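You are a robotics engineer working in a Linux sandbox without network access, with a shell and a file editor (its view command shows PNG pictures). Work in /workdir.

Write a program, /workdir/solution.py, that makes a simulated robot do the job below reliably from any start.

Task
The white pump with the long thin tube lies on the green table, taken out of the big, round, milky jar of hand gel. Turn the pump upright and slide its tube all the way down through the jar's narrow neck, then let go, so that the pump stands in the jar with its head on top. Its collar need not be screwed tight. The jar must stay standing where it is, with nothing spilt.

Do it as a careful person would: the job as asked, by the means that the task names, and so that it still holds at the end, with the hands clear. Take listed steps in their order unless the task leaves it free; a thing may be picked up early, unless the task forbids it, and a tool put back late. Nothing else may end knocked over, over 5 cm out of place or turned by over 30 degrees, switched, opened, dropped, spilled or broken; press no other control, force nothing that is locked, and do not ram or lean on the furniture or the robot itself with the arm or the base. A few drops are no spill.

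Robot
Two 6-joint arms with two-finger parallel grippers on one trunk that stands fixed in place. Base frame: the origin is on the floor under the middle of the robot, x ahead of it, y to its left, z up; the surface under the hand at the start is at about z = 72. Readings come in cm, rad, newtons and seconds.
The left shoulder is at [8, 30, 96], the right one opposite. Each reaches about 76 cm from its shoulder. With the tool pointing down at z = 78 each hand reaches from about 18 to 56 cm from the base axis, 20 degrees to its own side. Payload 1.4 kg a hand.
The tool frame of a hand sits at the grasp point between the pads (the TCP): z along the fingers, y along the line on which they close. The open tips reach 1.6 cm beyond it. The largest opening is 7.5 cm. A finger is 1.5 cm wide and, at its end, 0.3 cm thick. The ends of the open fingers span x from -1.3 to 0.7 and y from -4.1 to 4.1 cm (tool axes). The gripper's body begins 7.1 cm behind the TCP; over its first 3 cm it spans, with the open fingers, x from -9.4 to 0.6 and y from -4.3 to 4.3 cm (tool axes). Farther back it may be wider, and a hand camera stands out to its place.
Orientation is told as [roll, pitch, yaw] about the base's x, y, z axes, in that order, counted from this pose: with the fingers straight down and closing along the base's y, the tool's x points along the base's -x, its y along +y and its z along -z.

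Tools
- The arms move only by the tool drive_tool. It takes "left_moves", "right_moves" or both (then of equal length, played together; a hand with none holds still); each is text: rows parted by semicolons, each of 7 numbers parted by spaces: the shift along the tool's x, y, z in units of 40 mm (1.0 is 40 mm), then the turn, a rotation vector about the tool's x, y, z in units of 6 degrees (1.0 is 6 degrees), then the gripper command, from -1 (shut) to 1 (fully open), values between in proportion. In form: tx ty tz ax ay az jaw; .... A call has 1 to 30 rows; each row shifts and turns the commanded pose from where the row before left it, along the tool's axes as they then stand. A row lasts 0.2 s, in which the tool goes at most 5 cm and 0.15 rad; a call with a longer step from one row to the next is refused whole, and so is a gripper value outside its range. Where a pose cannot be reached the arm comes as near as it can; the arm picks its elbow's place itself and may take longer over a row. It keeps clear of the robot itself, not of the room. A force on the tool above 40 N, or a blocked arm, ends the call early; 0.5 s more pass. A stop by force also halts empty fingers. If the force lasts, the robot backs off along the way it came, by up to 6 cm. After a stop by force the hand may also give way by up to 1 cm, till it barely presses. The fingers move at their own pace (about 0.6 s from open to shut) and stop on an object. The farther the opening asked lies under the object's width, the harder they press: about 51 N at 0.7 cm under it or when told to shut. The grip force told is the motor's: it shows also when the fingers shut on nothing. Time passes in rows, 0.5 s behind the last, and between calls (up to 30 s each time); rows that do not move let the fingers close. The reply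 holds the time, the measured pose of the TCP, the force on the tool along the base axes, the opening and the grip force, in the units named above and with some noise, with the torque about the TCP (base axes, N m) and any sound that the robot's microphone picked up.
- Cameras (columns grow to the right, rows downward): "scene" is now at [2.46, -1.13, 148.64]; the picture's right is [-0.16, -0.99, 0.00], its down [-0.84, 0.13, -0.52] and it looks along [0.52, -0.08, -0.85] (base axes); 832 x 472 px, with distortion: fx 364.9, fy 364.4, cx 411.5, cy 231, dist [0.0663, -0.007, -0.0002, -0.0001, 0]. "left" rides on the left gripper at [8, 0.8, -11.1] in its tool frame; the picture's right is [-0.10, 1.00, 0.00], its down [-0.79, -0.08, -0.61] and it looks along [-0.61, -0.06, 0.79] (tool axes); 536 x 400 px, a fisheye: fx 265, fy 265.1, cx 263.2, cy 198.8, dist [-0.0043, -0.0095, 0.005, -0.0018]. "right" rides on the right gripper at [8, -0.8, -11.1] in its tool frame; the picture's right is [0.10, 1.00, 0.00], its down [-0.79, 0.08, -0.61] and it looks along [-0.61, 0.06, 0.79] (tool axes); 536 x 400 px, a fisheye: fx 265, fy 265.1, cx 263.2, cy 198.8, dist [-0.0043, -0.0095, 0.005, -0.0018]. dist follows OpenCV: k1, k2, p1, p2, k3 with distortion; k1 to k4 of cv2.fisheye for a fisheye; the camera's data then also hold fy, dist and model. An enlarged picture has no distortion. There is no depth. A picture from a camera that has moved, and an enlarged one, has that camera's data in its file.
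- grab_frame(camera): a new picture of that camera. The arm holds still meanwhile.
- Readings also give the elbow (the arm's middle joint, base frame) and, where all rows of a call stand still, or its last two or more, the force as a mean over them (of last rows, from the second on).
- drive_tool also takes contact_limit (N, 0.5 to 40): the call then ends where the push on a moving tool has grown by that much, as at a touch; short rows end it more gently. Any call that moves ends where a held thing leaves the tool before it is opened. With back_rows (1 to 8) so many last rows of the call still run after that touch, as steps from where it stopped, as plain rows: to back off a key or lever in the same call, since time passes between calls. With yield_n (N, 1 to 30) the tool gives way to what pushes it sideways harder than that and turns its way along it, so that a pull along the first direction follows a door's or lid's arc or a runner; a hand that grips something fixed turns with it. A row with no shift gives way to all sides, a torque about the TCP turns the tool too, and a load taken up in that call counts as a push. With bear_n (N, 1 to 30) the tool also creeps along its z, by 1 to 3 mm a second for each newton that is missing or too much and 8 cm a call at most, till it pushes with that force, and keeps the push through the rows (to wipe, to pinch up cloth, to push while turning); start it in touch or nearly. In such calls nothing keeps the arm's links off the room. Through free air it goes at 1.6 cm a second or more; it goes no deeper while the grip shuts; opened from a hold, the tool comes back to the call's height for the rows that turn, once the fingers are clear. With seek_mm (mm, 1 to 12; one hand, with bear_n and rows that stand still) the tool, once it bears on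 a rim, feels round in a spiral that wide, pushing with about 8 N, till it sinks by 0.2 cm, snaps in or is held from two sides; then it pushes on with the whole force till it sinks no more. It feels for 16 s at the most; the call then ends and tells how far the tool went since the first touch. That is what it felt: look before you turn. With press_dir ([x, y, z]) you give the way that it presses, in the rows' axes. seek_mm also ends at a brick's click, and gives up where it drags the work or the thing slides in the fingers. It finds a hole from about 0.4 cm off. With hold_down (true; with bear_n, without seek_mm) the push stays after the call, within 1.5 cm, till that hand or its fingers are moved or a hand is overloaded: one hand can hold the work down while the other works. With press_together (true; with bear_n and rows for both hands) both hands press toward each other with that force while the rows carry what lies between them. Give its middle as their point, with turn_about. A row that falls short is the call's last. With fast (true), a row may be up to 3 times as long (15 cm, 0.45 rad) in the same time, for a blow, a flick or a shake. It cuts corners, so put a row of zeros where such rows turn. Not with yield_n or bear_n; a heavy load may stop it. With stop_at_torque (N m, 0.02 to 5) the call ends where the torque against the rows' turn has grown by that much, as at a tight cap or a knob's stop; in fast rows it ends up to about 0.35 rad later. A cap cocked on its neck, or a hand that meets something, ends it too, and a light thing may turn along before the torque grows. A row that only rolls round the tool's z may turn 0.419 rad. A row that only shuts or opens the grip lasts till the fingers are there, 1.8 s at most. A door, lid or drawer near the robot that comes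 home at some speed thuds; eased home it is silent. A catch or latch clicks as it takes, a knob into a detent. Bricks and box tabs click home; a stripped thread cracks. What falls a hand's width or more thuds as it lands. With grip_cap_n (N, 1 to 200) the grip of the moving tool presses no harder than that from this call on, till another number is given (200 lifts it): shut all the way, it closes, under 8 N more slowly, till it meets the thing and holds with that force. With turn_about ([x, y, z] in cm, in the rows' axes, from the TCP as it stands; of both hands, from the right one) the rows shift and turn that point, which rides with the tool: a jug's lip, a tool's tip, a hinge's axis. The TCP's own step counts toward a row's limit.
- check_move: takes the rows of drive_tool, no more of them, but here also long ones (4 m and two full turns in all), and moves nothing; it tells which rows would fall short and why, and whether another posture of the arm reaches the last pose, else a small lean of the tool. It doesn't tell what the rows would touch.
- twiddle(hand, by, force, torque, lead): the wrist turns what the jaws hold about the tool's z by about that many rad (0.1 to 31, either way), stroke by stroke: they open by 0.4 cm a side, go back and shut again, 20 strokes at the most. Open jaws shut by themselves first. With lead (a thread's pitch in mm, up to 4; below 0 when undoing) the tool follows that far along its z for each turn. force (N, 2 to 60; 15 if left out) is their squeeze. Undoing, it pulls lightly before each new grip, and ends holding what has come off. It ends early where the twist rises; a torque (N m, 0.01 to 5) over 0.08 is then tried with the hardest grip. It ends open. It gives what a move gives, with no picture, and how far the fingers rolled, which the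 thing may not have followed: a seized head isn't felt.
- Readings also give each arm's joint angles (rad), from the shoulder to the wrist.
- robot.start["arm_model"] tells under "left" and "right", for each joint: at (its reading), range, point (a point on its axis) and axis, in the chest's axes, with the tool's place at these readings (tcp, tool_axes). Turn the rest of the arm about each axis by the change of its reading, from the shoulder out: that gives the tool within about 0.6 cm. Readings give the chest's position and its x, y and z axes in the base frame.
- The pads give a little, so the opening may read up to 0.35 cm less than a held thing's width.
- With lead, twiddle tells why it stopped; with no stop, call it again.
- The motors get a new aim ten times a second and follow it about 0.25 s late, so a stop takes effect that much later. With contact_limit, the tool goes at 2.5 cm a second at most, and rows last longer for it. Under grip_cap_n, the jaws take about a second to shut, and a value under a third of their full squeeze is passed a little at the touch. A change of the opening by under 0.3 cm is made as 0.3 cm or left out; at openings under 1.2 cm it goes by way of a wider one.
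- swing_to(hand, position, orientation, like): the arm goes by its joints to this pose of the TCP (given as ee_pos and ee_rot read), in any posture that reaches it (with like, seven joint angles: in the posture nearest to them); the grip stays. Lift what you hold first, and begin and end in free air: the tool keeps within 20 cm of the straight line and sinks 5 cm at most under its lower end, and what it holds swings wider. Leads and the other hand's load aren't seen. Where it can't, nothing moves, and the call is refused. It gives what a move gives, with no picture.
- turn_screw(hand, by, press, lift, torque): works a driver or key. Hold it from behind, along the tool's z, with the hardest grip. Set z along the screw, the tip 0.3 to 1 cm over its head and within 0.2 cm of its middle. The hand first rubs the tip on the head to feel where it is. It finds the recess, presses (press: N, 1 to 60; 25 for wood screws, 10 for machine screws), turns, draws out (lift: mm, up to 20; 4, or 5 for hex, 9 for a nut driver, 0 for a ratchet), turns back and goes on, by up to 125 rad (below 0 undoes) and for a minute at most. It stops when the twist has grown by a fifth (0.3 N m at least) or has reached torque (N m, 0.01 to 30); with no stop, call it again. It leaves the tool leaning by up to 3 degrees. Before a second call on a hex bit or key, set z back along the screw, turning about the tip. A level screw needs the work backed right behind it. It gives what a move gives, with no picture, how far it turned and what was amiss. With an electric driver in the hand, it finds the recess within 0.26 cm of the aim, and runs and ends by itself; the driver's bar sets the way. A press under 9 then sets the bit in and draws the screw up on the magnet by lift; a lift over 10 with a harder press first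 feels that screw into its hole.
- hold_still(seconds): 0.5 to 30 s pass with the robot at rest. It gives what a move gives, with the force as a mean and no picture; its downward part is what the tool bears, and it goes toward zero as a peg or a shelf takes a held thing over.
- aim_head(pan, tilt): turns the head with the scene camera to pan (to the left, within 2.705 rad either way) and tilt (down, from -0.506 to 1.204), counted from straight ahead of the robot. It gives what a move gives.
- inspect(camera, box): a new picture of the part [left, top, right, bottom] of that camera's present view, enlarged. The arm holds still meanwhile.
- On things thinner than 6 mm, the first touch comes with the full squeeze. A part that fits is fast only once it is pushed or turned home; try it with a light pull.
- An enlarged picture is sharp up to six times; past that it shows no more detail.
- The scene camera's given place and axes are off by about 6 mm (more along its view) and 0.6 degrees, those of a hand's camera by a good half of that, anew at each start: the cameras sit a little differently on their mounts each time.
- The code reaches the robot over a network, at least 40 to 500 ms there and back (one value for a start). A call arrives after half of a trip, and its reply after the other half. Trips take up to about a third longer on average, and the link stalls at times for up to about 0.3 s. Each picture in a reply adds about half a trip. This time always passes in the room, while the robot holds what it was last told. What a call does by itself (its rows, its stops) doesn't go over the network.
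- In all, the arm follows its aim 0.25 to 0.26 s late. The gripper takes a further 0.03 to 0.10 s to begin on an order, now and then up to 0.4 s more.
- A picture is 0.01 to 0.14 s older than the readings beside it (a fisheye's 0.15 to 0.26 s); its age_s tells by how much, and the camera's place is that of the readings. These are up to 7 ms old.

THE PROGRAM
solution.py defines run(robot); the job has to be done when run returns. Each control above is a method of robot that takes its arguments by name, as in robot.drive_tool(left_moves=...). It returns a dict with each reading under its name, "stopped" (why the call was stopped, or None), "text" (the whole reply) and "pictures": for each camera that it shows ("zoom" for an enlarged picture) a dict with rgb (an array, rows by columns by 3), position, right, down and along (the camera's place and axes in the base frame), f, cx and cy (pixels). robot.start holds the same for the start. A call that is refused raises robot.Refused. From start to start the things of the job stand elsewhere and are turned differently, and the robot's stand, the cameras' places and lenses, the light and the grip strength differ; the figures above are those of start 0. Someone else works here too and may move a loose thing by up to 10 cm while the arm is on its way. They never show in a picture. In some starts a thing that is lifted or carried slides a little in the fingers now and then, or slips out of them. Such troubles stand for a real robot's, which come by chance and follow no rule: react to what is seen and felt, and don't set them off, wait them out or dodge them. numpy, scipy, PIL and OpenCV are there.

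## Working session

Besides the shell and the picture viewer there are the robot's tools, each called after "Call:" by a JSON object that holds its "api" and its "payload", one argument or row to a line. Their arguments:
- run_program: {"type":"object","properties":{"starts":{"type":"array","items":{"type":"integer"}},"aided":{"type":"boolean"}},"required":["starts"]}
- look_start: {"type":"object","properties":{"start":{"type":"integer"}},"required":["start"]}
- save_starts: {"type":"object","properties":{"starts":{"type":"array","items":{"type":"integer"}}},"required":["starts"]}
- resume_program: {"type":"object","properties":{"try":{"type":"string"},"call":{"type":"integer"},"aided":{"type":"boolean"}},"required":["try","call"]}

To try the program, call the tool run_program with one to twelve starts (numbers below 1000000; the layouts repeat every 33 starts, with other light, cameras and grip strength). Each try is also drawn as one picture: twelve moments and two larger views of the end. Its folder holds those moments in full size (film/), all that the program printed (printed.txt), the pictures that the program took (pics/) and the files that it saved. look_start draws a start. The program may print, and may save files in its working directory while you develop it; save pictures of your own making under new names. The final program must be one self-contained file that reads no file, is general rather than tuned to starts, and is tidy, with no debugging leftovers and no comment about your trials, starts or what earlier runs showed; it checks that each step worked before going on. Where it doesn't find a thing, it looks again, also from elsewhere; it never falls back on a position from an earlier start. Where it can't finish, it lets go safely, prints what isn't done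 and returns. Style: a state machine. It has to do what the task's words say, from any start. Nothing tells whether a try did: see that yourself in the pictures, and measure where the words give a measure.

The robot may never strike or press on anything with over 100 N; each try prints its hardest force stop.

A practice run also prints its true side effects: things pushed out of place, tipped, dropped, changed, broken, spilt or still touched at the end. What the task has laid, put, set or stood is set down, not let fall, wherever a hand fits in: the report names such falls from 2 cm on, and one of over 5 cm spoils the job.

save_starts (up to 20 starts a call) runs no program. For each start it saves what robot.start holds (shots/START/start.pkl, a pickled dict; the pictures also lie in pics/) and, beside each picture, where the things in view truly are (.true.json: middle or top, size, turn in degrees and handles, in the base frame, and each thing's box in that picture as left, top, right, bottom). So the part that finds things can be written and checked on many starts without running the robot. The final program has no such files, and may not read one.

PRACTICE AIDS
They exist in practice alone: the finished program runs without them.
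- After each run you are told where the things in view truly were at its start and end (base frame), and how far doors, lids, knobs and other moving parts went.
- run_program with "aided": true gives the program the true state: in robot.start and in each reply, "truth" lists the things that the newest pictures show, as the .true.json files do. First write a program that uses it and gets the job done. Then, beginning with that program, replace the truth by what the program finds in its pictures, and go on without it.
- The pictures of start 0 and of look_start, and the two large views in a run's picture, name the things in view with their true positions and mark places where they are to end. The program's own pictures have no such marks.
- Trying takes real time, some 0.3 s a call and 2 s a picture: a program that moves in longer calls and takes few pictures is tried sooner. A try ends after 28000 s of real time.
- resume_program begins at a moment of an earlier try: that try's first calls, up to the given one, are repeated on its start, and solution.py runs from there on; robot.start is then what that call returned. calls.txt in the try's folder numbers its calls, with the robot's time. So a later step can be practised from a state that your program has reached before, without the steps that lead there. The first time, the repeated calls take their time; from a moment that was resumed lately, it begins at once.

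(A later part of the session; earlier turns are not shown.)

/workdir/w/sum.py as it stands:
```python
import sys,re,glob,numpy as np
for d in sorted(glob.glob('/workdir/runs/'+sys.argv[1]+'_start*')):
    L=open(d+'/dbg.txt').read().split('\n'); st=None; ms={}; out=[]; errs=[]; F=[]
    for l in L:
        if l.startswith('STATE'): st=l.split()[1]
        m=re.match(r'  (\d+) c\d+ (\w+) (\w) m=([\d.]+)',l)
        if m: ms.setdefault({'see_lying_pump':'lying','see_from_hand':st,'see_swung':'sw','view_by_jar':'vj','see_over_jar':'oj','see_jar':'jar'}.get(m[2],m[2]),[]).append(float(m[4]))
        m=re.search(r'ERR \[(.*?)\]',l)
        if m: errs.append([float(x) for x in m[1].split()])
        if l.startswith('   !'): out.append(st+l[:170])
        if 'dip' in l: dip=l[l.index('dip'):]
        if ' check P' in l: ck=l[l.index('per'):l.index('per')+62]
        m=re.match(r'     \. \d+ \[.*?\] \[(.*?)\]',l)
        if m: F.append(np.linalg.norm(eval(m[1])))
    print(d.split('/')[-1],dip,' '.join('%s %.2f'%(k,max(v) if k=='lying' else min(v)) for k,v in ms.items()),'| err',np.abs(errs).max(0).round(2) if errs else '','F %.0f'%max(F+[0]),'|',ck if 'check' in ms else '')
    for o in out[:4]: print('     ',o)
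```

Call:
{"api": "run_program", "payload": {
  "starts": [8,19,0,2,3,4,5,7],
  "aided": true
}}

```text
start 8: the program ran to its end; ended at 130 s after 91 calls; force stops 0; side effects: none; picture: runs/019_start8/film.png
truly, at the start (base frame, cm): pump collar middle [67.6, 11.5, 75.9], turned 78.0 degrees; hand gel pump jar middle [56.1, -8.6, 81.8], turned -169.0 degrees; measuring jug middle [47.4, -33.2, 79.2], turned -105.0 degrees; spray bottle trigger middle [37.9, -13.9, 94.5], turned to -0.0 degrees (shut 0.0, open 20.0); spray bottle middle [35.4, -11.3, 85.5], turned 135.0 degrees; funnel middle [27.6, -43.1, 76.4], turned 165.0 degrees; sixth empty oval bottle press disc middle [49.5, -52.3, 88.2], turned to 0.0 degrees (shut 0.0, open 22.0); white cap middle [49.5, -52.3, 86.8], turned 65.0 degrees; empty oval bottle middle [49.5, -52.3, 79.7], turned 65.0 degrees; fifth empty oval bottle press disc middle [42.4, -59.4, 88.2], turned to -0.0 degrees (shut 0.0, open 22.0); white cap middle [42.4, -59.4, 86.8], turned 58.0 degrees; empty oval bottle middle [42.4, -59.4, 79.7], turned 58.0 degrees; fourth empty oval bottle press disc middle [55.5, -58.3, 88.2], turned to 0.0 degrees (shut 0.0, open 22.0); white cap middle [55.5, -58.3, 86.8], turned 51.0 degrees; empty oval bottle middle [55.5, -58.3, 79.7], turned 51.0 degrees; third empty oval bottle press disc middle [48.4, -65.4, 88.2], turned to 0.0 degrees (shut 0.0, open 22.0)
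truly, at the end (base frame, cm): pump collar middle [55.9, -8.4, 82.9], turned 147.0 degrees; hand gel pump jar middle [55.9, -8.4, 81.8], turned -171.0 degrees; sixth empty oval bottle press disc middle [49.5, -52.3, 88.2], turned to 0.0 degrees (shut 0.0, open 22.0); white cap middle [49.5, -52.3, 86.8], turned 65.0 degrees; spray bottle trigger middle [37.9, -13.9, 94.5], turned to -0.0 degrees (shut 0.0, open 20.0); fifth empty oval bottle press disc middle [42.4, -59.4, 88.2], turned to -0.0 degrees (shut 0.0, open 22.0); white cap middle [42.4, -59.4, 86.8], turned 58.0 degrees; fourth empty oval bottle press disc middle [55.5, -58.3, 88.2], turned to 0.0 degrees (shut 0.0, open 22.0); white cap middle [55.5, -58.3, 86.8], turned 51.0 degrees; third empty oval bottle press disc middle [48.4, -65.4, 88.2], turned to 0.0 degrees (shut 0.0, open 22.0); measuring jug middle [47.4, -33.2, 79.2], turned -105.0 degrees; white cap middle [48.4, -65.4, 86.8], turned 44.0 degrees; hand gel pump middle [55.9, -8.4, 96.2], slid to -0.0 (shut 0.0, open 2.5); empty oval bottle middle [49.5, -52.3, 79.7], turned 65.0 degrees; empty oval bottle middle [42.4, -59.4, 79.7], turned 58.0 degrees; second empty oval bottle press disc middle [61.5, -64.3, 88.2], turned to -0.0 degrees (shut 0.0, open 22.0)
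truly, parts that move: spray bottle trigger turns from 0 (shut) to 20 (open) degrees: -0 at the start, -0 to -0 on the way, -0 at the end; sixth empty oval bottle press disc turns from 0 (shut) to 22 (open) degrees: 0 at the start, 0 to 0 on the way, 0 at the end; fifth empty oval bottle press disc turns from 0 (shut) to 22 (open) degrees: -0 at the start, -0 to -0 on the way, -0 at the end; fourth empty oval bottle press disc turns from 0 (shut) to 22 (open) degrees: 0 at the start, 0 to 0 on the way, 0 at the end; third empty oval bottle press disc turns from 0 (shut) to 22 (open) degrees: 0 at the start, 0 to 0 on the way, 0 at the end; second empty oval bottle press disc turns from 0 (shut) to 22 (open) degrees: -0 at the start, -0 to -0 on the way, -0 at the end; hand gel pump slides from 0 (shut) to 25 (open) mm: -0 at the start, -0 to -0 on the way, -0 at the end; hand gel spout turns from -180 (shut) to 180 (open) degrees: -0 at the start, -0 to 0.2 on the way, 0.2 at the end
Done: the pump stands in the jar.
survey pick offer take hover aim lower seat release check

start 19: the program ran to its end; ended at 124 s after 89 calls; force stops 0; side effects: none; picture: runs/019_start19/film.png
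truly, at the start (base frame, cm): pump collar middle [63.9, 8.2, 75.9], turned 77.0 degrees; hand gel pump jar middle [49.1, -2.8, 81.8], turned 116.0 degrees; measuring jug middle [43.8, -36.8, 79.2], turned -105.0 degrees; spray bottle trigger middle [34.4, -17.4, 94.5], turned to -0.0 degrees (shut 0.0, open 20.0); spray bottle middle [31.8, -14.8, 85.5], turned 135.0 degrees; sixth empty oval bottle press disc middle [46.0, -55.9, 88.2], turned to 0.0 degrees (shut 0.0, open 22.0); white cap middle [46.0, -55.9, 86.8], turned 65.0 degrees; funnel middle [24.0, -46.7, 76.4], turned 165.0 degrees; empty oval bottle middle [46.0, -55.9, 79.7], turned 65.0 degrees; fourth empty oval bottle press disc middle [52.0, -61.9, 88.2], turned to 0.0 degrees (shut 0.0, open 22.0); white cap middle [52.0, -61.9, 86.8], turned 51.0 degrees; empty oval bottle middle [38.9, -62.9, 79.7], turned 58.0 degrees; empty oval bottle middle [52.0, -61.9, 79.7], turned 51.0 degrees; kitchen scale middle [70.0, -47.4, 72.9], turned 45.0 degrees; hand gel spout middle [72.9, 18.8, 72.8], turned to -0.0 degrees (shut -180.0, open 180.0); empty oval bottle middle [44.9, -68.9, 79.7], turned 44.0 degrees
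truly, at the end (base frame, cm): pump collar middle [48.9, -2.8, 82.9], turned 148.0 degrees; hand gel pump jar middle [48.9, -2.8, 81.8], turned 116.0 degrees; spray bottle trigger middle [34.4, -17.4, 94.5], turned to -0.0 degrees (shut 0.0, open 20.0); sixth empty oval bottle press disc middle [46.0, -55.9, 88.2], turned to 0.0 degrees (shut 0.0, open 22.0); white cap middle [46.0, -55.9, 86.8], turned 65.0 degrees; fifth empty oval bottle press disc middle [38.9, -62.9, 88.2], turned to -0.0 degrees (shut 0.0, open 22.0); white cap middle [38.9, -62.9, 86.8], turned 58.0 degrees; fourth empty oval bottle press disc middle [52.0, -61.9, 88.2], turned to 0.0 degrees (shut 0.0, open 22.0); white cap middle [52.0, -61.9, 86.8], turned 51.0 degrees; measuring jug middle [43.8, -36.8, 79.2], turned -105.0 degrees; third empty oval bottle press disc middle [44.9, -68.9, 88.2], turned to 0.0 degrees (shut 0.0, open 22.0); empty oval bottle middle [46.0, -55.9, 79.7], turned 65.0 degrees; white cap middle [44.9, -68.9, 86.8], turned 44.0 degrees; hand gel pump middle [48.9, -2.8, 96.2], slid to -0.0 (shut 0.0, open 2.5)
truly, parts that move: spray bottle trigger turns from 0 (shut) to 20 (open) degrees: -0 at the start, -0 to -0 on the way, -0 at the end; sixth empty oval bottle press disc turns from 0 (shut) to 22 (open) degrees: 0 at the start, 0 to 0 on the way, 0 at the end; fourth empty oval bottle press disc turns from 0 (shut) to 22 (open) degrees: 0 at the start, 0 to 0 on the way, 0 at the end; hand gel spout turns from -180 (shut) to 180 (open) degrees: -0 at the start, -0 to -0 on the way, 0 at the end; second empty oval bottle press disc turns from 0 (shut) to 22 (open) degrees: -0 at the start, -0 to -0 on the way, -0 at the end; fifth empty oval bottle press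 disc turns from 0 (shut) to 22 (open) degrees: -0 at the start, -0 to -0 on the way, -0 at the end; third empty oval bottle press disc turns from 0 (shut) to 22 (open) degrees: 0 at the start, 0 to 0 on the way, 0 at the end; hand gel pump slides from 0 (shut) to 25 (open) mm: -0 at the start, -0 to -0 on the way, -0 at the end
Done: the pump stands in the jar.
survey pick offer take hover aim lower seat release check

start 0: the program ran to its end; ended at 114 s after 93 calls; force stops 0; side effects: none; picture: runs/019_start0/film.png
truly, at the start (base frame, cm): pump collar middle [63.6, 8.1, 75.9], turned 77.0 degrees; hand gel pump jar middle [50.3, -5.2, 81.8], turned 22.0 degrees; measuring jug middle [43.8, -36.8, 79.2], turned -105.0 degrees; spray bottle trigger middle [34.4, -17.4, 94.5], turned to -0.0 degrees (shut 0.0, open 20.0); spray bottle middle [31.8, -14.8, 85.5], turned 135.0 degrees; funnel middle [24.0, -46.7, 76.4], turned 165.0 degrees; sixth empty oval bottle press disc middle [46.0, -55.9, 88.2], turned to 0.0 degrees (shut 0.0, open 22.0); white cap middle [46.0, -55.9, 86.8], turned 65.0 degrees; empty oval bottle middle [46.0, -55.9, 79.7], turned 65.0 degrees; empty oval bottle middle [38.9, -62.9, 79.7], turned 58.0 degrees; fourth empty oval bottle press disc middle [52.0, -61.9, 88.2], turned to 0.0 degrees (shut 0.0, open 22.0); white cap middle [52.0, -61.9, 86.8], turned 51.0 degrees; empty oval bottle middle [52.0, -61.9, 79.7], turned 51.0 degrees; kitchen scale middle [70.0, -47.4, 72.9], turned 45.0 degrees; hand gel spout middle [72.7, 18.6, 72.8], turned to -0.0 degrees (shut -180.0, open 180.0); empty oval bottle middle [44.9, -68.9, 79.7], turned 44.0 degrees
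truly, at the end (base frame, cm): pump collar middle [49.8, -5.6, 82.9], turned 153.0 degrees; hand gel pump jar middle [49.8, -5.6, 81.8], turned 22.0 degrees; spray bottle trigger middle [34.4, -17.4, 94.5], turned to -0.0 degrees (shut 0.0, open 20.0); sixth empty oval bottle press disc middle [46.0, -55.9, 88.2], turned to 0.0 degrees (shut 0.0, open 22.0); white cap middle [46.0, -55.9, 86.8], turned 65.0 degrees; fifth empty oval bottle press disc middle [38.9, -62.9, 88.2], turned to -0.0 degrees (shut 0.0, open 22.0); white cap middle [38.9, -62.9, 86.8], turned 58.0 degrees; fourth empty oval bottle press disc middle [52.0, -61.9, 88.2], turned to 0.0 degrees (shut 0.0, open 22.0); white cap middle [52.0, -61.9, 86.8], turned 51.0 degrees; measuring jug middle [43.8, -36.8, 79.2], turned -105.0 degrees; third empty oval bottle press disc middle [44.9, -68.9, 88.2], turned to 0.0 degrees (shut 0.0, open 22.0); hand gel pump middle [49.8, -5.6, 96.2], slid to -0.0 (shut 0.0, open 2.5); white cap middle [44.9, -68.9, 86.8], turned 44.0 degrees; empty oval bottle middle [46.0, -55.9, 79.7], turned 65.0 degrees
truly, parts that move: spray bottle trigger turns from 0 (shut) to 20 (open) degrees: -0 at the start, -0 to -0 on the way, -0 at the end; sixth empty oval bottle press disc turns from 0 (shut) to 22 (open) degrees: 0 at the start, 0 to 0 on the way, 0 at the end; fourth empty oval bottle press disc turns from 0 (shut) to 22 (open) degrees: 0 at the start, 0 to 0 on the way, 0 at the end; hand gel spout turns from -180 (shut) to 180 (open) degrees: -0 at the start, -0 to -0 on the way, -0 at the end; second empty oval bottle press disc turns from 0 (shut) to 22 (open) degrees: -0 at the start, -0 to -0 on the way, -0 at the end; fifth empty oval bottle press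 disc turns from 0 (shut) to 22 (open) degrees: -0 at the start, -0 to -0 on the way, -0 at the end; third empty oval bottle press disc turns from 0 (shut) to 22 (open) degrees: 0 at the start, 0 to 0 on the way, 0 at the end; hand gel pump slides from 0 (shut) to 25 (open) mm: -0 at the start, -0 to -0 on the way, -0 at the end
Done: the pump stands in the jar.
survey pick offer take hover aim lower seat release check

start 2: the program ran to its end; ended at 146 s after 112 calls; force stops 0; side effects: none; picture: runs/019_start2/film.png
truly, at the start (base frame, cm): pump collar middle [60.4, 11.8, 75.9], turned 77.0 degrees; hand gel pump jar middle [57.9, -1.8, 81.8], turned -127.0 degrees; measuring jug middle [40.3, -33.2, 79.2], turned -105.0 degrees; sixth empty oval bottle press disc middle [42.4, -52.3, 88.2], turned to 0.0 degrees (shut 0.0, open 22.0); white cap middle [42.4, -52.3, 86.8], turned 65.0 degrees; spray bottle middle [28.3, -11.3, 85.5], turned 135.0 degrees; empty oval bottle middle [42.4, -52.3, 79.7], turned 65.0 degrees; funnel middle [20.5, -43.1, 76.4], turned 165.0 degrees; fourth empty oval bottle press disc middle [48.4, -58.3, 88.2], turned to 0.0 degrees (shut 0.0, open 22.0); white cap middle [48.4, -58.3, 86.8], turned 51.0 degrees; empty oval bottle middle [35.4, -59.4, 79.7], turned 58.0 degrees; empty oval bottle middle [48.4, -58.3, 79.7], turned 51.0 degrees; kitchen scale middle [66.5, -43.8, 72.9], turned 45.0 degrees; hand gel spout middle [69.4, 22.3, 72.8], turned to -0.0 degrees (shut -180.0, open 180.0); empty oval bottle middle [41.4, -65.4, 79.7], turned 44.0 degrees; second empty oval bottle press disc middle [54.4, -64.3, 88.2], turned to -0.0 degrees (shut 0.0, open 22.0)
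truly, at the end (base frame, cm): pump collar middle [57.8, -1.8, 82.9], turned 128.0 degrees; hand gel pump jar middle [57.8, -1.8, 81.8], turned -126.0 degrees; sixth empty oval bottle press disc middle [42.4, -52.3, 88.2], turned to 0.0 degrees (shut 0.0, open 22.0); white cap middle [42.4, -52.3, 86.8], turned 65.0 degrees; fifth empty oval bottle press disc middle [35.4, -59.4, 88.2], turned to -0.0 degrees (shut 0.0, open 22.0); fourth empty oval bottle press disc middle [48.4, -58.3, 88.2], turned to 0.0 degrees (shut 0.0, open 22.0); white cap middle [35.4, -59.4, 86.8], turned 58.0 degrees; white cap middle [48.4, -58.3, 86.8], turned 51.0 degrees; third empty oval bottle press disc middle [41.4, -65.4, 88.2], turned to 0.0 degrees (shut 0.0, open 22.0); white cap middle [41.4, -65.4, 86.8], turned 44.0 degrees; measuring jug middle [40.3, -33.2, 79.2], turned -105.0 degrees; empty oval bottle middle [42.4, -52.3, 79.7], turned 65.0 degrees; second empty oval bottle press disc middle [54.4, -64.3, 88.2], turned to -0.0 degrees (shut 0.0, open 22.0); white cap middle [54.4, -64.3, 86.8], turned 37.0 degrees
truly, parts that move: sixth empty oval bottle press disc turns from 0 (shut) to 22 (open) degrees: 0 at the start, 0 to 0 on the way, 0 at the end; fourth empty oval bottle press disc turns from 0 (shut) to 22 (open) degrees: 0 at the start, 0 to 0 on the way, 0 at the end; hand gel spout turns from -180 (shut) to 180 (open) degrees: -0 at the start, -0 to -0 on the way, 0 at the end; second empty oval bottle press disc turns from 0 (shut) to 22 (open) degrees: -0 at the start, -0 to -0 on the way, -0 at the end; fifth empty oval bottle press disc turns from 0 (shut) to 22 (open) degrees: -0 at the start, -0 to -0 on the way, -0 at the end; third empty oval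 bottle press disc turns from 0 (shut) to 22 (open) degrees: 0 at the start, 0 to 0 on the way, 0 at the end; hand gel pump slides from 0 (shut) to 25 (open) mm: -0 at the start, -0 to -0 on the way, -0 at the end
Done: the pump stands in the jar.
survey pick offer take hover aim lower seat seat release check

start 3: the program ran to its end; ended at 153 s after 117 calls; force stops 0; side effects: none; picture: runs/019_start3/film.png
truly, at the start (base frame, cm): pump collar middle [60.1, 11.4, 75.9], turned 78.0 degrees; hand gel pump jar middle [55.6, -18.2, 81.8], turned -83.0 degrees; measuring jug middle [40.3, -33.2, 79.2], turned -105.0 degrees; sixth empty oval bottle press disc middle [42.4, -52.3, 88.2], turned to 0.0 degrees (shut 0.0, open 22.0); white cap middle [42.4, -52.3, 86.8], turned 65.0 degrees; spray bottle middle [28.3, -11.3, 85.5], turned 135.0 degrees; empty oval bottle middle [42.4, -52.3, 79.7], turned 65.0 degrees; funnel middle [20.5, -43.1, 76.4], turned 165.0 degrees; fourth empty oval bottle press disc middle [48.4, -58.3, 88.2], turned to 0.0 degrees (shut 0.0, open 22.0); white cap middle [48.4, -58.3, 86.8], turned 51.0 degrees; empty oval bottle middle [48.4, -58.3, 79.7], turned 51.0 degrees; empty oval bottle middle [35.4, -59.4, 79.7], turned 58.0 degrees; kitchen scale middle [66.5, -43.8, 72.9], turned 45.0 degrees; hand gel spout middle [69.0, 22.1, 72.8], turned to -0.0 degrees (shut -180.0, open 180.0); empty oval bottle middle [41.4, -65.4, 79.7], turned 44.0 degrees; second empty oval bottle press disc middle [54.4, -64.3, 88.2], turned to -0.0 degrees (shut 0.0, open 22.0)
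truly, at the end (base frame, cm): pump collar middle [55.0, -18.7, 82.9], turned 129.0 degrees; hand gel pump jar middle [55.0, -18.7, 81.8], turned -85.0 degrees; sixth empty oval bottle press disc middle [42.4, -52.3, 88.2], turned to 0.0 degrees (shut 0.0, open 22.0); white cap middle [42.4, -52.3, 86.8], turned 65.0 degrees; hand gel pump middle [55.0, -18.7, 96.2], slid to -0.0 (shut 0.0, open 2.5); fifth empty oval bottle press disc middle [35.4, -59.4, 88.2], turned to -0.0 degrees (shut 0.0, open 22.0); fourth empty oval bottle press disc middle [48.4, -58.3, 88.2], turned to 0.0 degrees (shut 0.0, open 22.0); white cap middle [35.4, -59.4, 86.8], turned 58.0 degrees; white cap middle [48.4, -58.3, 86.8], turned 51.0 degrees; hand gel spout middle [58.7, -15.8, 96.4], turned to -0.0 degrees (shut -180.0, open 180.0); third empty oval bottle press disc middle [41.4, -65.4, 88.2], turned to 0.0 degrees (shut 0.0, open 22.0); measuring jug middle [40.3, -33.2, 79.2], turned -105.0 degrees; white cap middle [41.4, -65.4, 86.8], turned 44.0 degrees; empty oval bottle middle [42.4, -52.3, 79.7], turned 65.0 degrees; second empty oval bottle press disc middle [54.4, -64.3, 88.2], turned to -0.0 degrees (shut 0.0, open 22.0); white cap middle [54.4, -64.3, 86.8], turned 37.0 degrees
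truly, parts that move: sixth empty oval bottle press disc turns from 0 (shut) to 22 (open) degrees: 0 at the start, 0 to 0 on the way, 0 at the end; fourth empty oval bottle press disc turns from 0 (shut) to 22 (open) degrees: 0 at the start, 0 to 0 on the way, 0 at the end; hand gel spout turns from -180 (shut) to 180 (open) degrees: -0 at the start, -0 to -0 on the way, -0 at the end; second empty oval bottle press disc turns from 0 (shut) to 22 (open) degrees: -0 at the start, -0 to -0 on the way, -0 at the end; first empty oval bottle press disc turns from 0 (shut) to 22 (open) degrees: -0 at the start, -0 to -0 on the way, -0 at the end; fifth empty oval bottle press disc turns from 0 (shut) to 22 (open) degrees: -0 at the start, -0 to -0 on the way, -0 at the end; third empty oval bottle press disc turns from 0 (shut) to 22 (open) degrees: 0 at the start, 0 to 0 on the way, 0 at the end; hand gel pump slides from 0 (shut) to 25 (open) mm: -0 at the start, -0 to -0 on the way, -0 at the end
Done: the pump stands in the jar.
survey pick offer take hover aim lower seat seat release check

start 4: the program ran to its end; ended at 117 s after 84 calls; force stops 0; side effects: none; picture: runs/019_start4/film.png
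truly, at the start (base frame, cm): pump collar middle [60.4, 11.7, 75.9], turned 78.0 degrees; hand gel pump jar middle [63.2, -12.2, 81.8], turned -149.0 degrees; measuring jug middle [40.3, -33.2, 79.2], turned -105.0 degrees; sixth empty oval bottle press disc middle [42.4, -52.3, 88.2], turned to 0.0 degrees (shut 0.0, open 22.0); white cap middle [42.4, -52.3, 86.8], turned 65.0 degrees; spray bottle middle [28.3, -11.3, 85.5], turned 135.0 degrees; empty oval bottle middle [42.4, -52.3, 79.7], turned 65.0 degrees; funnel middle [20.5, -43.1, 76.4], turned 165.0 degrees; fourth empty oval bottle press disc middle [48.4, -58.3, 88.2], turned to 0.0 degrees (shut 0.0, open 22.0); white cap middle [48.4, -58.3, 86.8], turned 51.0 degrees; empty oval bottle middle [48.4, -58.3, 79.7], turned 51.0 degrees; empty oval bottle middle [35.4, -59.4, 79.7], turned 58.0 degrees; kitchen scale middle [66.5, -43.8, 72.9], turned 45.0 degrees; hand gel spout middle [69.3, 22.4, 72.8], turned to -0.0 degrees (shut -180.0, open 180.0); white cap middle [41.4, -65.4, 86.8], turned 44.0 degrees; empty oval bottle middle [41.4, -65.4, 79.7], turned 44.0 degrees
truly, at the end (base frame, cm): pump collar middle [62.9, -12.0, 82.9], turned 137.0 degrees; hand gel pump jar middle [62.9, -12.0, 81.8], turned -151.0 degrees; sixth empty oval bottle press disc middle [42.4, -52.3, 88.2], turned to 0.0 degrees (shut 0.0, open 22.0); white cap middle [42.4, -52.3, 86.8], turned 65.0 degrees; fifth empty oval bottle press disc middle [35.4, -59.4, 88.2], turned to -0.0 degrees (shut 0.0, open 22.0); fourth empty oval bottle press disc middle [48.4, -58.3, 88.2], turned to 0.0 degrees (shut 0.0, open 22.0); white cap middle [35.4, -59.4, 86.8], turned 58.0 degrees; white cap middle [48.4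, -58.3, 86.8], turned 51.0 degrees; third empty oval bottle press disc middle [41.4, -65.4, 88.2], turned to 0.0 degrees (shut 0.0, open 22.0); white cap middle [41.4, -65.4, 86.8], turned 44.0 degrees; measuring jug middle [40.3, -33.2, 79.2], turned -105.0 degrees; empty oval bottle middle [42.4, -52.3, 79.7], turned 65.0 degrees; second empty oval bottle press disc middle [54.4, -64.3, 88.2], turned to -0.0 degrees (shut 0.0, open 22.0); white cap middle [54.4, -64.3, 86.8], turned 37.0 degrees; hand gel pump middle [62.9, -12.0, 96.2], slid to -0.0 (shut 0.0, open 2.5); empty oval bottle middle [35.4, -59.4, 79.7], turned 58.0 degrees
truly, parts that move: sixth empty oval bottle press disc turns from 0 (shut) to 22 (open) degrees: 0 at the start, 0 to 0 on the way, 0 at the end; fourth empty oval bottle press disc turns from 0 (shut) to 22 (open) degrees: 0 at the start, 0 to 0 on the way, 0 at the end; hand gel spout turns from -180 (shut) to 180 (open) degrees: -0 at the start, -0 to -0 on the way, -0 at the end; second empty oval bottle press disc turns from 0 (shut) to 22 (open) degrees: -0 at the start, -0 to -0 on the way, -0 at the end; fifth empty oval bottle press disc turns from 0 (shut) to 22 (open) degrees: -0 at the start, -0 to -0 on the way, -0 at the end; third empty oval bottle press disc turns from 0 (shut) to 22 (open) degrees: 0 at the start, 0 to 0 on the way, 0 at the end; hand gel pump slides from 0 (shut) to 25 (open) mm: -0 at the start, -0 to -0 on the way, -0 at the end; kitchen scale tare button slides from 0 (shut) to 2 (open) mm: -0 at the start, -0 to -0 on the way, -0 at the end
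Done: the pump stands in the jar.
survey pick offer take hover aim lower seat release check

start 5: the program ran to its end; ended at 122 s after 95 calls; force stops 0; side effects: none; picture: runs/019_start5/film.png
truly, at the start (base frame, cm): pump collar middle [67.5, 11.7, 75.9], turned 78.0 degrees; hand gel pump jar middle [59.8, -8.1, 81.8], turned -81.0 degrees; measuring jug middle [47.4, -33.2, 79.2], turned -105.0 degrees; spray bottle trigger middle [37.9, -13.9, 94.5], turned to -0.0 degrees (shut 0.0, open 20.0); spray bottle middle [35.4, -11.3, 85.5], turned 135.0 degrees; funnel middle [27.6, -43.1, 76.4], turned 165.0 degrees; sixth empty oval bottle press disc middle [49.5, -52.3, 88.2], turned to 0.0 degrees (shut 0.0, open 22.0); white cap middle [49.5, -52.3, 86.8], turned 65.0 degrees; empty oval bottle middle [49.5, -52.3, 79.7], turned 65.0 degrees; fifth empty oval bottle press disc middle [42.4, -59.4, 88.2], turned to -0.0 degrees (shut 0.0, open 22.0); white cap middle [42.4, -59.4, 86.8], turned 58.0 degrees; empty oval bottle middle [42.4, -59.4, 79.7], turned 58.0 degrees; fourth empty oval bottle press disc middle [55.5, -58.3, 88.2], turned to 0.0 degrees (shut 0.0, open 22.0); white cap middle [55.5, -58.3, 86.8], turned 51.0 degrees; empty oval bottle middle [55.5, -58.3, 79.7], turned 51.0 degrees; third empty oval bottle press disc middle [48.4, -65.4, 88.2], turned to 0.0 degrees (shut 0.0, open 22.0)
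truly, at the end (base frame, cm): pump collar middle [59.7, -8.2, 82.9], turned 131.0 degrees; hand gel pump jar middle [59.7, -8.2, 81.8], turned -81.0 degrees; sixth empty oval bottle press disc middle [49.5, -52.3, 88.2], turned to 0.0 degrees (shut 0.0, open 22.0); white cap middle [49.5, -52.3, 86.8], turned 65.0 degrees; spray bottle trigger middle [37.9, -13.9, 94.5], turned to -0.0 degrees (shut 0.0, open 20.0); fifth empty oval bottle press disc middle [42.4, -59.4, 88.2], turned to -0.0 degrees (shut 0.0, open 22.0); white cap middle [42.4, -59.4, 86.8], turned 58.0 degrees; fourth empty oval bottle press disc middle [55.5, -58.3, 88.2], turned to 0.0 degrees (shut 0.0, open 22.0); white cap middle [55.5, -58.3, 86.8], turned 51.0 degrees; third empty oval bottle press disc middle [48.4, -65.4, 88.2], turned to 0.0 degrees (shut 0.0, open 22.0); white cap middle [48.4, -65.4, 86.8], turned 44.0 degrees; measuring jug middle [47.4, -33.2, 79.2], turned -105.0 degrees; empty oval bottle middle [49.5, -52.3, 79.7], turned 65.0 degrees; empty oval bottle middle [42.4, -59.4, 79.7], turned 58.0 degrees; hand gel pump middle [59.7, -8.2, 96.2], slid to -0.0 (shut 0.0, open 2.5); second empty oval bottle press disc middle [61.5, -64.3, 88.2], turned to -0.0 degrees (shut 0.0, open 22.0)
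truly, parts that move: spray bottle trigger turns from 0 (shut) to 20 (open) degrees: -0 at the start, -0 to -0 on the way, -0 at the end; sixth empty oval bottle press disc turns from 0 (shut) to 22 (open) degrees: 0 at the start, 0 to 0 on the way, 0 at the end; fifth empty oval bottle press disc turns from 0 (shut) to 22 (open) degrees: -0 at the start, -0 to -0 on the way, -0 at the end; fourth empty oval bottle press disc turns from 0 (shut) to 22 (open) degrees: 0 at the start, 0 to 0 on the way, 0 at the end; third empty oval bottle press disc turns from 0 (shut) to 22 (open) degrees: 0 at the start, 0 to 0 on the way, 0 at the end; second empty oval bottle press disc turns from 0 (shut) to 22 (open) degrees: -0 at the start, -0 to -0 on the way, -0 at the end; hand gel pump slides from 0 (shut) to 25 (open) mm: -0 at the start, -0 to -0 on the way, -0 at the end; hand gel spout turns from -180 (shut) to 180 (open) degrees: -0 at the start, -0 to -0 on the way, 0 at the end
Done: the pump stands in the jar.
survey pick offer take hover aim lower seat release check

start 7: the program ran to its end; ended at 120 s after 90 calls; force stops 0; side effects: none; picture: runs/019_start7/film.png
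truly, at the start (base frame, cm): pump collar middle [60.4, 11.7, 75.9], turned 78.0 degrees; hand gel pump jar middle [66.3, -10.0, 81.8], turned -177.0 degrees; measuring jug middle [40.3, -33.2, 79.2], turned -105.0 degrees; sixth empty oval bottle press disc middle [42.4, -52.3, 88.2], turned to 0.0 degrees (shut 0.0, open 22.0); white cap middle [42.4, -52.3, 86.8], turned 65.0 degrees; spray bottle middle [28.3, -11.3, 85.5], turned 135.0 degrees; empty oval bottle middle [42.4, -52.3, 79.7], turned 65.0 degrees; funnel middle [20.5, -43.1, 76.4], turned 165.0 degrees; fourth empty oval bottle press disc middle [48.4, -58.3, 88.2], turned to 0.0 degrees (shut 0.0, open 22.0); white cap middle [48.4, -58.3, 86.8], turned 51.0 degrees; empty oval bottle middle [35.4, -59.4, 79.7], turned 58.0 degrees; empty oval bottle middle [48.4, -58.3, 79.7], turned 51.0 degrees; kitchen scale middle [66.5, -43.8, 72.9], turned 45.0 degrees; hand gel spout middle [69.4, 22.4, 72.8], turned to -0.0 degrees (shut -180.0, open 180.0); white cap middle [41.4, -65.4, 86.8], turned 44.0 degrees; empty oval bottle middle [41.4, -65.4, 79.7], turned 44.0 degrees
truly, at the end (base frame, cm): pump collar middle [66.1, -9.9, 82.9], turned 135.0 degrees; hand gel pump jar middle [66.1, -9.9, 81.8], turned -178.0 degrees; sixth empty oval bottle press disc middle [42.4, -52.3, 88.2], turned to 0.0 degrees (shut 0.0, open 22.0); white cap middle [42.4, -52.3, 86.8], turned 65.0 degrees; fifth empty oval bottle press disc middle [35.4, -59.4, 88.2], turned to -0.0 degrees (shut 0.0, open 22.0); fourth empty oval bottle press disc middle [48.4, -58.3, 88.2], turned to 0.0 degrees (shut 0.0, open 22.0); white cap middle [35.4, -59.4, 86.8], turned 58.0 degrees; white cap middle [48.4,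 -58.3, 86.8], turned 51.0 degrees; third empty oval bottle press disc middle [41.4, -65.4, 88.2], turned to 0.0 degrees (shut 0.0, open 22.0); white cap middle [41.4, -65.4, 86.8], turned 44.0 degrees; measuring jug middle [40.3, -33.2, 79.2], turned -105.0 degrees; empty oval bottle middle [42.4, -52.3, 79.7], turned 65.0 degrees; second empty oval bottle press disc middle [54.4, -64.3, 88.2], turned to -0.0 degrees (shut 0.0, open 22.0); white cap middle [54.4, -64.3, 86.8], turned 37.0 degrees; empty oval bottle middle [35.4, -59.4, 79.7], turned 58.0 degrees
truly, parts that move: sixth empty oval bottle press disc turns from 0 (shut) to 22 (open) degrees: 0 at the start, 0 to 0 on the way, 0 at the end; fourth empty oval bottle press disc turns from 0 (shut) to 22 (open) degrees: 0 at the start, 0 to 0 on the way, 0 at the end; hand gel spout turns from -180 (shut) to 180 (open) degrees: -0 at the start, -0 to -0 on the way, 0 at the end; second empty oval bottle press disc turns from 0 (shut) to 22 (open) degrees: -0 at the start, -0 to -0 on the way, -0 at the end; fifth empty oval bottle press disc turns from 0 (shut) to 22 (open) degrees: -0 at the start, -0 to -0 on the way, -0 at the end; third empty oval bottle press disc turns from 0 (shut) to 22 (open) degrees: 0 at the start, 0 to 0 on the way, 0 at the end; hand gel pump slides from 0 (shut) to 25 (open) mm: -0 at the start, -0 to -0 on the way, -0 at the end; kitchen scale tare button slides from 0 (shut) to 2 (open) mm: -0 at the start, -0 to -0 on the way, -0 at the end
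Done: the pump stands in the jar.
survey pick offer take hover aim lower seat release check
```

```bash
cd /workdir; python3 w/sum.py 019 | cut -c1-200; for s in 2 3; do cut -c1-170 runs/019_start$s/dbg.txt | grep -v view_by_jar | sed -n '/STATE seat/,$p' | head -26; done
```

```text
019_start0 dip 30 az 63 jar 0.75 lying 0.79 pick 0.60 sw 0.60 take 0.61 vj 0.62 oj 0.57 check 0.69 | err [0.26 0.12 0.48] F 13 | per [0.77 0.56] head 0.59 rel [ 0.1  -0.08 20.54] [ 0.01 -0.01
019_start19 dip 30 az 67 jar 0.73 lying 0.81 pick 0.69 sw 0.67 take 0.60 vj 0.64 oj 0.62 check 0.66 | err [0.08 0.23 0.38] F 10 | per [0.74 0.53] head 0.55 rel [ 0.06 -0.05 20.62] [ 0.01 -0.  
019_start2 dip 5 az 78 jar 0.63 lying 0.76 pick 0.71 sw 0.19 take 0.53 polished 0.52 vj 0.50 oj 0.60 check 0.66 | err [0.16 0.09 0.64] F 10 | per [0.73 0.56] head 0.55 rel [ 0.16 -0.09 20.43] [-0. -0.
019_start3 dip 30 az 40 jar 0.66 lying 0.79 pick 0.69 sw 0.58 take 0.61 vj 0.53 oj 0.53 check 0.68 | err [0.2  0.14 0.42] F 12 | per [0.7  0.63] head 0.63 rel [-0.06  0.08 20.75] [-0.01 -0.  
019_start4 dip 5 az 48 jar 0.65 lying 0.79 pick 0.58 sw 0.66 take 0.62 vj 0.47 oj 0.55 check 0.62 | err [0.1  0.22 0.36] F 11 | per [0.72 0.46] head 0.54 rel [ 0.1  -0.03 20.71] [0. 0.] ERR 
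019_start5 dip 30 az 41 jar 0.72 lying 0.79 pick 0.54 polished 0.64 sw 0.61 take 0.62 vj 0.61 oj 0.57 check 0.59 | err [0.26 0.26 0.88] F 14 | per [0.72 0.42] head 0.55 rel [ 0.11 -0.05 20.51] [ 0.01 
019_start7 dip 5 az 45 jar 0.65 lying 0.78 pick 0.72 sw 0.67 take 0.62 vj 0.62 oj 0.55 check 0.62 | err [0.2  0.1  0.82] F 17 | per [0.68 0.52] head 0.57 rel [ 0.03  0.02 20.51] [ 0.02 -0.01
019_start8 dip 30 az 50 jar 0.73 lying 0.80 pick 0.50 polished 0.58 sw 0.60 take 0.67 vj 0.60 oj 0.50 check 0.67 | err [0.11 0.14 0.64] F 13 | per [0.79 0.51] head 0.63 rel [ 0.1  -0.03 20.52] [ 0.01 
STATE seat t 86.7 call 54 gaps 7.5 4.53
     . 55 [59.5, -1.11, 92.26] [3.8, 0.9, -3.8] 4.53
     . 56 [59.74, -0.78, 93.02] [-4.7, -1.1, -2.4] 4.53
  39 c58 see_over_jar P m=0.60 d=[ 0.53 -0.31 -0.12] 0.3deg per [0.52 0.61] head 0.53 rel [ 0.73  0.64 22.43] [0.06 0.23] ERR [-0.1  -0.05 -0.32] [-0.01  0.01] 0.6s
     . 59 [59.53, -0.48, 94.13] [8.5, 1.4, -2.1] 4.53
     . 60 [59.23, -0.45, 93.37] [8.3, 1.6, -0.6] 4.53
     . 61 [59.15, -0.49, 93.18] [-6.3, -1.7, 0.7] 4.53
     . 62 [59.23, -0.49, 91.96] [-7.9, -2.4, 0.7] 4.53
     . 63 [59.22, -0.47, 91.97] [-4.9, -1.8, 0.2] 4.53
     . 64 [59.3, -0.58, 92.31] [0.3, 0.9, 0.6] 4.53
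     . 65 [59.12, -0.98, 91.63] [2.3, 1.8, 0.4] 4.53
     . 66 [59.05, -1.37, 91.3] [9.3, 3.0, -1.9] 4.55
     . 67 [59.05, -1.39, 91.27] [5.2, 2.1, -1.3] 4.55
     . 68 [59.05, -1.45, 92.07] [0.8, -0.2, 2.8] 4.53
     . 69 [58.95, -1.6, 92.02] [-0.4, 0.3, 2.2] 4.55
     . 70 [59.0, -1.43, 91.99] [3.4, 0.8, 0.2] 4.53
     . 71 [59.07, -1.49, 91.92] [1.3, 0.6, 0.7] 4.53
     . 72 [59.04, -1.34, 91.83] [-7.7, -1.0, 4.8] 4.53
     . 73 [59.2, -1.21, 91.83] [-8.7, -3.7, 3.9] 4.53
     . 74 [59.19, -1.11, 91.8] [-3.4, -1.9, 2.3] 4.53
     . 75 [59.18, -1.17, 91.92] [4.5, 0.2, -2.9] 4.53
  42 c77 see_over_jar P m=0.61 d=[-0.35  0.03  0.11] 1.3deg per [0.6  0.59] head 0.57 rel [-0.26 -0.   21.17] [ 0.03 -0.  ] ERR [ 0.07 -0.08 -0.33] [ 0.02 -0.01] 0.7s
     . 78 [58.96, -1.18, 92.67] [3.5, 0.8, -3.1] 4.53
     . 79 [58.96, -1.16, 93.64] [2.4, -0.1, -3.0] 4.53
  45 c81 see_over_jar P m=0.61 d=[ 0.01  0.01 -0.14] 0.4deg per [0.57 0.62] head 0.56 rel [-0.4   0.02 22.89] [0.07 0.01] ERR [ 0.12 -0.02 -0.39] [ 0.01 -0.  ] 0.6s
STATE seat t 109.1 call 81 gaps 7.5 4.53
STATE seat t 87.7 call 59 gaps 7.46 4.54
     . 60 [56.03, -17.53, 94.98] [-6.0, -1.3, -0.9] 4.54
     . 61 [55.98, -17.33, 94.78] [-3.7, -1.4, -0.1] 4.54
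  27 c63 see_over_jar P m=0.62 d=[-0.06 -0.07 -0.08] 0.6deg per [0.59 0.58] head 0.42 rel [ 0.64  0.6  23.14] [0.16 0.17] ERR [0.03 0.08 0.21] [ 0.01 -0.01] 0.5s
     . 64 [56.07, -17.26, 94.56] [0.0, -0.6, 1.3] 4.54
     . 65 [55.98, -17.23, 93.81] [0.6, 0.5, 0.5] 4.54
     . 66 [56.04, -17.18, 93.81] [-0.3, 0.1, 1.5] 4.54
     . 67 [56.14, -17.27, 93.38] [-0.5, 0.0, 1.2] 4.54
     . 68 [56.07, -17.22, 93.12] [-1.6, -0.9, 2.6] 4.54
     . 69 [56.15, -17.29, 93.15] [5.0, 1.3, 4.5] 4.54
     . 70 [56.06, -17.37, 93.18] [3.4, 1.5, -0.1] 4.54
     . 71 [55.5, -17.87, 93.08] [0.2, 1.8, -0.5] 4.54
     . 72 [55.49, -17.88, 93.09] [1.2, 2.4, -2.2] 4.54
     . 73 [55.45, -17.98, 93.05] [10.3, 3.7, -0.2] 4.54
     . 74 [55.29, -18.11, 93.06] [11.3, 2.7, -1.9] 4.54
     . 75 [55.12, -18.24, 93.0] [9.5, 4.0, -1.9] 4.54
     . 76 [55.09, -18.23, 92.98] [9.3, 2.1, -0.5] 4.54
     . 77 [55.11, -18.18, 92.92] [4.9, 0.8, 0.4] 4.54
     . 78 [55.1, -18.08, 92.87] [1.4, 0.0, 3.6] 4.54
     . 79 [55.16, -18.01, 92.77] [-5.7, -1.3, 3.7] 4.54
     . 80 [55.11, -18.11, 93.14] [-2.8, 1.1, -2.4] 4.54
  30 c82 see_over_jar P m=0.57 d=[0.24 0.08 0.04] 0.6deg per [0.45 0.55] head 0.40 rel [-0.02 -0.13 21.29] [ 0.02 -0.01] ERR [ 0.04 -0.1   0.09] [ 0.01 -0.02] 0.7s
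     . 83 [54.74, -18.14, 93.75] [2.1, 0.1, -3.5] 4.54
     . 84 [54.63, -18.32, 94.31] [3.1, 1.0, -6.6] 4.54
  33 c86 see_over_jar P m=0.58 d=[-0.01  0.02 -0.03] 0.5deg per [0.5  0.54] head 0.39 rel [-0.5  -0.31 22.49] [0.09 0.01] ERR [0.03 0.02 0.13] [-0.  0.] 0.5s
STATE seat t 113.8 call 86 gaps 7.46 4.54
```

Call:
{"api": "run_program", "payload": {
  "starts": [42,44,45,46,47,50,56,57,58,59,60,65],
  "aided": true
}}

```text
start 42: the program ran to its end; ended at 156 s after 87 calls; force stops 0; side effects: none; picture: runs/020_start42/film.png
truly, at the start (base frame, cm): pump collar middle [59.9, 12.3, 75.9], turned 75.0 degrees; hand gel pump jar middle [62.1, -2.0, 81.8], turned 145.0 degrees; measuring jug middle [40.3, -33.2, 79.2], turned -105.0 degrees; sixth empty oval bottle press disc middle [42.4, -52.3, 88.2], turned to 0.0 degrees (shut 0.0, open 22.0); white cap middle [42.4, -52.3, 86.8], turned 65.0 degrees; spray bottle middle [28.3, -11.3, 85.5], turned 135.0 degrees; empty oval bottle middle [42.4, -52.3, 79.7], turned 65.0 degrees; funnel middle [20.5, -43.1, 76.4], turned 165.0 degrees; fourth empty oval bottle press disc middle [48.4, -58.3, 88.2], turned to 0.0 degrees (shut 0.0, open 22.0); white cap middle [48.4, -58.3, 86.8], turned 51.0 degrees; empty oval bottle middle [48.4, -58.3, 79.7], turned 51.0 degrees; empty oval bottle middle [35.4, -59.4, 79.7], turned 58.0 degrees; kitchen scale middle [66.5, -43.8, 72.9], turned 45.0 degrees; hand gel spout middle [69.4, 22.5, 72.8], turned to -0.0 degrees (shut -180.0, open 180.0); hand gel pump middle [71.5, 18.4, 73.7], slid to -0.0 (shut 0.0, open 2.5); empty oval bottle middle [41.4, -65.4, 79.7], turned 44.0 degrees
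truly, at the end (base frame, cm): pump collar middle [62.0, -2.0, 82.9], turned 139.0 degrees; hand gel pump jar middle [62.0, -2.0, 81.8], turned 142.0 degrees; sixth empty oval bottle press disc middle [42.4, -52.3, 88.2], turned to 0.0 degrees (shut 0.0, open 22.0); white cap middle [42.4, -52.3, 86.8], turned 65.0 degrees; fifth empty oval bottle press disc middle [35.4, -59.4, 88.2], turned to -0.0 degrees (shut 0.0, open 22.0); fourth empty oval bottle press disc middle [48.4, -58.3, 88.2], turned to 0.0 degrees (shut 0.0, open 22.0); white cap middle [35.4, -59.4, 86.8], turned 58.0 degrees; white cap middle [48.4, -58.3, 86.8], turned 51.0 degrees; third empty oval bottle press disc middle [41.4, -65.4, 88.2], turned to 0.0 degrees (shut 0.0, open 22.0); white cap middle [41.4, -65.4, 86.8], turned 44.0 degrees; measuring jug middle [40.3, -33.2, 79.2], turned -105.0 degrees; empty oval bottle middle [42.4, -52.3, 79.7], turned 65.0 degrees; second empty oval bottle press disc middle [54.4, -64.3, 88.2], turned to -0.0 degrees (shut 0.0, open 22.0); white cap middle [54.4, -64.3, 86.8], turned 37.0 degrees; empty oval bottle middle [35.4, -59.4, 79.7], turned 58.0 degrees; empty oval bottle middle [48.4, -58.3, 79.7], turned 51.0 degrees
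truly, parts that move: sixth empty oval bottle press disc turns from 0 (shut) to 22 (open) degrees: 0 at the start, 0 to 0 on the way, 0 at the end; fourth empty oval bottle press disc turns from 0 (shut) to 22 (open) degrees: 0 at the start, 0 to 0 on the way, 0 at the end; hand gel spout turns from -180 (shut) to 180 (open) degrees: -0 at the start, -0 to -0 on the way, 0 at the end; hand gel pump slides from 0 (shut) to 25 (open) mm: -0 at the start, -0 to -0 on the way, -0 at the end; second empty oval bottle press disc turns from 0 (shut) to 22 (open) degrees: -0 at the start, -0 to -0 on the way, -0 at the end; fifth empty oval bottle press disc turns from 0 (shut) to 22 (open) degrees: -0 at the start, -0 to -0 on the way, -0 at the end; third empty oval bottle press disc turns from 0 (shut) to 22 (open) degrees: 0 at the start, 0 to 0 on the way, 0 at the end
Done: the pump stands in the jar.
survey pick offer take hover aim lower seat release check

start 44: the program ran to its end; ended at 133 s after 95 calls; force stops 0; side effects: none; picture: runs/020_start44/film.png
truly, at the start (base frame, cm): pump collar middle [60.4, 11.7, 75.9], turned 77.0 degrees; hand gel pump jar middle [65.8, -14.8, 81.8], turned 31.0 degrees; measuring jug middle [40.3, -33.2, 79.2], turned -105.0 degrees; sixth empty oval bottle press disc middle [42.4, -52.3, 88.2], turned to 0.0 degrees (shut 0.0, open 22.0); white cap middle [42.4, -52.3, 86.8], turned 65.0 degrees; spray bottle middle [28.3, -11.3, 85.5], turned 135.0 degrees; empty oval bottle middle [42.4, -52.3, 79.7], turned 65.0 degrees; funnel middle [20.5, -43.1, 76.4], turned 165.0 degrees; fourth empty oval bottle press disc middle [48.4, -58.3, 88.2], turned to 0.0 degrees (shut 0.0, open 22.0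); white cap middle [48.4, -58.3, 86.8], turned 51.0 degrees; empty oval bottle middle [48.4, -58.3, 79.7], turned 51.0 degrees; empty oval bottle middle [35.4, -59.4, 79.7], turned 58.0 degrees; kitchen scale middle [66.5, -43.8, 72.9], turned 45.0 degrees; hand gel spout middle [69.4, 22.4, 72.8], turned to -0.0 degrees (shut -180.0, open 180.0); empty oval bottle middle [41.4, -65.4, 79.7], turned 44.0 degrees; hand gel pump middle [71.6, 18.4, 73.7], slid to -0.0 (shut 0.0, open 2.5)
truly, at the end (base frame, cm): pump collar middle [65.8, -14.6, 82.9], turned -143.0 degrees; hand gel pump jar middle [65.8, -14.6, 81.8], turned 29.0 degrees; sixth empty oval bottle press disc middle [42.4, -52.3, 88.2], turned to 0.0 degrees (shut 0.0, open 22.0); white cap middle [42.4, -52.3, 86.8], turned 65.0 degrees; fifth empty oval bottle press disc middle [35.4, -59.4, 88.2], turned to -0.0 degrees (shut 0.0, open 22.0); fourth empty oval bottle press disc middle [48.4, -58.3, 88.2], turned to 0.0 degrees (shut 0.0, open 22.0); white cap middle [35.4, -59.4, 86.8], turned 58.0 degrees; white cap middle [48.4, -58.3, 86.8], turned 51.0 degrees; third empty oval bottle press disc middle [41.4, -65.4, 88.2], turned to 0.0 degrees (shut 0.0, open 22.0); white cap middle [41.4, -65.4, 86.8], turned 44.0 degrees; measuring jug middle [40.3, -33.2, 79.2], turned -105.0 degrees; empty oval bottle middle [42.4, -52.3, 79.7], turned 65.0 degrees; second empty oval bottle press disc middle [54.4, -64.3, 88.2], turned to -0.0 degrees (shut 0.0, open 22.0); white cap middle [54.4, -64.3, 86.8], turned 37.0 degrees; hand gel pump middle [65.8, -14.6, 96.2], slid to -0.0 (shut 0.0, open 2.5); hand gel spout middle [63.0, -10.8, 96.4], turned to 0.0 degrees (shut -180.0, open 180.0)
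truly, parts that move: sixth empty oval bottle press disc turns from 0 (shut) to 22 (open) degrees: 0 at the start, 0 to 0 on the way, 0 at the end; fourth empty oval bottle press disc turns from 0 (shut) to 22 (open) degrees: 0 at the start, 0 to 0 on the way, 0 at the end; hand gel spout turns from -180 (shut) to 180 (open) degrees: -0 at the start, -0 to -0 on the way, 0 at the end; hand gel pump slides from 0 (shut) to 25 (open) mm: -0 at the start, -0 to -0 on the way, -0 at the end; second empty oval bottle press disc turns from 0 (shut) to 22 (open) degrees: -0 at the start, -0 to -0 on the way, -0 at the end; fifth empty oval bottle press disc turns from 0 (shut) to 22 (open) degrees: -0 at the start, -0 to -0 on the way, -0 at the end; third empty oval bottle press disc turns from 0 (shut) to 22 (open) degrees: 0 at the start, 0 to 0 on the way, 0 at the end; kitchen scale tare button slides from 0 (shut) to 2 (open) mm: -0 at the start, -0 to -0 on the way, -0 at the end
Done: the pump stands in the jar.
survey pick offer take offer take hover aim lower seat release check

start 45: the program ran to its end; ended at 152 s after 86 calls; force stops 0; side effects: none; picture: runs/020_start45/film.png
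truly, at the start (base frame, cm): pump collar middle [59.9, 12.6, 75.9], turned 73.0 degrees; hand gel pump jar middle [53.3, -9.5, 81.8], turned -21.0 degrees; measuring jug middle [40.3, -33.2, 79.2], turned -105.0 degrees; sixth empty oval bottle press disc middle [42.4, -52.3, 88.2], turned to 0.0 degrees (shut 0.0, open 22.0); white cap middle [42.4, -52.3, 86.8], turned 65.0 degrees; spray bottle middle [28.3, -11.3, 85.5], turned 135.0 degrees; empty oval bottle middle [42.4, -52.3, 79.7], turned 65.0 degrees; funnel middle [20.5, -43.1, 76.4], turned 165.0 degrees; fourth empty oval bottle press disc middle [48.4, -58.3, 88.2], turned to 0.0 degrees (shut 0.0, open 22.0); white cap middle [48.4, -58.3, 86.8], turned 51.0 degrees; empty oval bottle middle [48.4, -58.3, 79.7], turned 51.0 degrees; empty oval bottle middle [35.4, -59.4, 79.7], turned 58.0 degrees; kitchen scale middle [66.5, -43.8, 72.9], turned 45.0 degrees; hand gel spout middle [69.6, 22.6, 72.8], turned to -0.0 degrees (shut -180.0, open 180.0); empty oval bottle middle [41.4, -65.4, 79.7], turned 44.0 degrees; hand gel pump middle [71.6, 18.4, 73.7], slid to -0.0 (shut 0.0, open 2.5)
truly, at the end (base frame, cm): pump collar middle [53.0, -9.3, 82.9], turned 145.0 degrees; hand gel pump jar middle [53.0, -9.3, 81.8], turned -23.0 degrees; sixth empty oval bottle press disc middle [42.4, -52.3, 88.2], turned to 0.0 degrees (shut 0.0, open 22.0); white cap middle [42.4, -52.3, 86.8], turned 65.0 degrees; fifth empty oval bottle press disc middle [35.4, -59.4, 88.2], turned to -0.0 degrees (shut 0.0, open 22.0); fourth empty oval bottle press disc middle [48.4, -58.3, 88.2], turned to 0.0 degrees (shut 0.0, open 22.0); white cap middle [35.4, -59.4, 86.8], turned 58.0 degrees; white cap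 middle [48.4, -58.3, 86.8], turned 51.0 degrees; third empty oval bottle press disc middle [41.4, -65.4, 88.2], turned to 0.0 degrees (shut 0.0, open 22.0); hand gel pump middle [53.0, -9.3, 96.2], slid to -0.0 (shut 0.0, open 2.5); white cap middle [41.4, -65.4, 86.8], turned 44.0 degrees; measuring jug middle [40.3, -33.2, 79.2], turned -105.0 degrees; empty oval bottle middle [42.4, -52.3, 79.7], turned 65.0 degrees; second empty oval bottle press disc middle [54.4, -64.3, 88.2], turned to -0.0 degrees (shut 0.0, open 22.0); white cap middle [54.4, -64.3, 86.8], turned 37.0 degrees; empty oval bottle middle [35.4, -59.4, 79.7], turned 58.0 degrees
truly, parts that move: sixth empty oval bottle press disc turns from 0 (shut) to 22 (open) degrees: 0 at the start, 0 to 0 on the way, 0 at the end; fourth empty oval bottle press disc turns from 0 (shut) to 22 (open) degrees: 0 at the start, 0 to 0 on the way, 0 at the end; hand gel spout turns from -180 (shut) to 180 (open) degrees: -0 at the start, -0 to 0.1 on the way, 0.1 at the end; hand gel pump slides from 0 (shut) to 25 (open) mm: -0 at the start, -0 to -0 on the way, -0 at the end; second empty oval bottle press disc turns from 0 (shut) to 22 (open) degrees: -0 at the start, -0 to -0 on the way, -0 at the end; fifth empty oval bottle press disc turns from 0 (shut) to 22 (open) degrees: -0 at the start, -0 to -0 on the way, -0 at the end; third empty oval bottle press disc turns from 0 (shut) to 22 (open) degrees: 0 at the start, 0 to 0 on the way, 0 at the end; spray bottle trigger turns from 0 (shut) to 20 (open) degrees: -0 at the start, -0 to -0 on the way, -0 at the end
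Done: the pump stands in the jar.
survey pick offer take hover aim lower seat release check

start 46: the program ran to its end; ended at 122 s after 90 calls; force stops 0; side effects: none; picture: runs/020_start46/film.png
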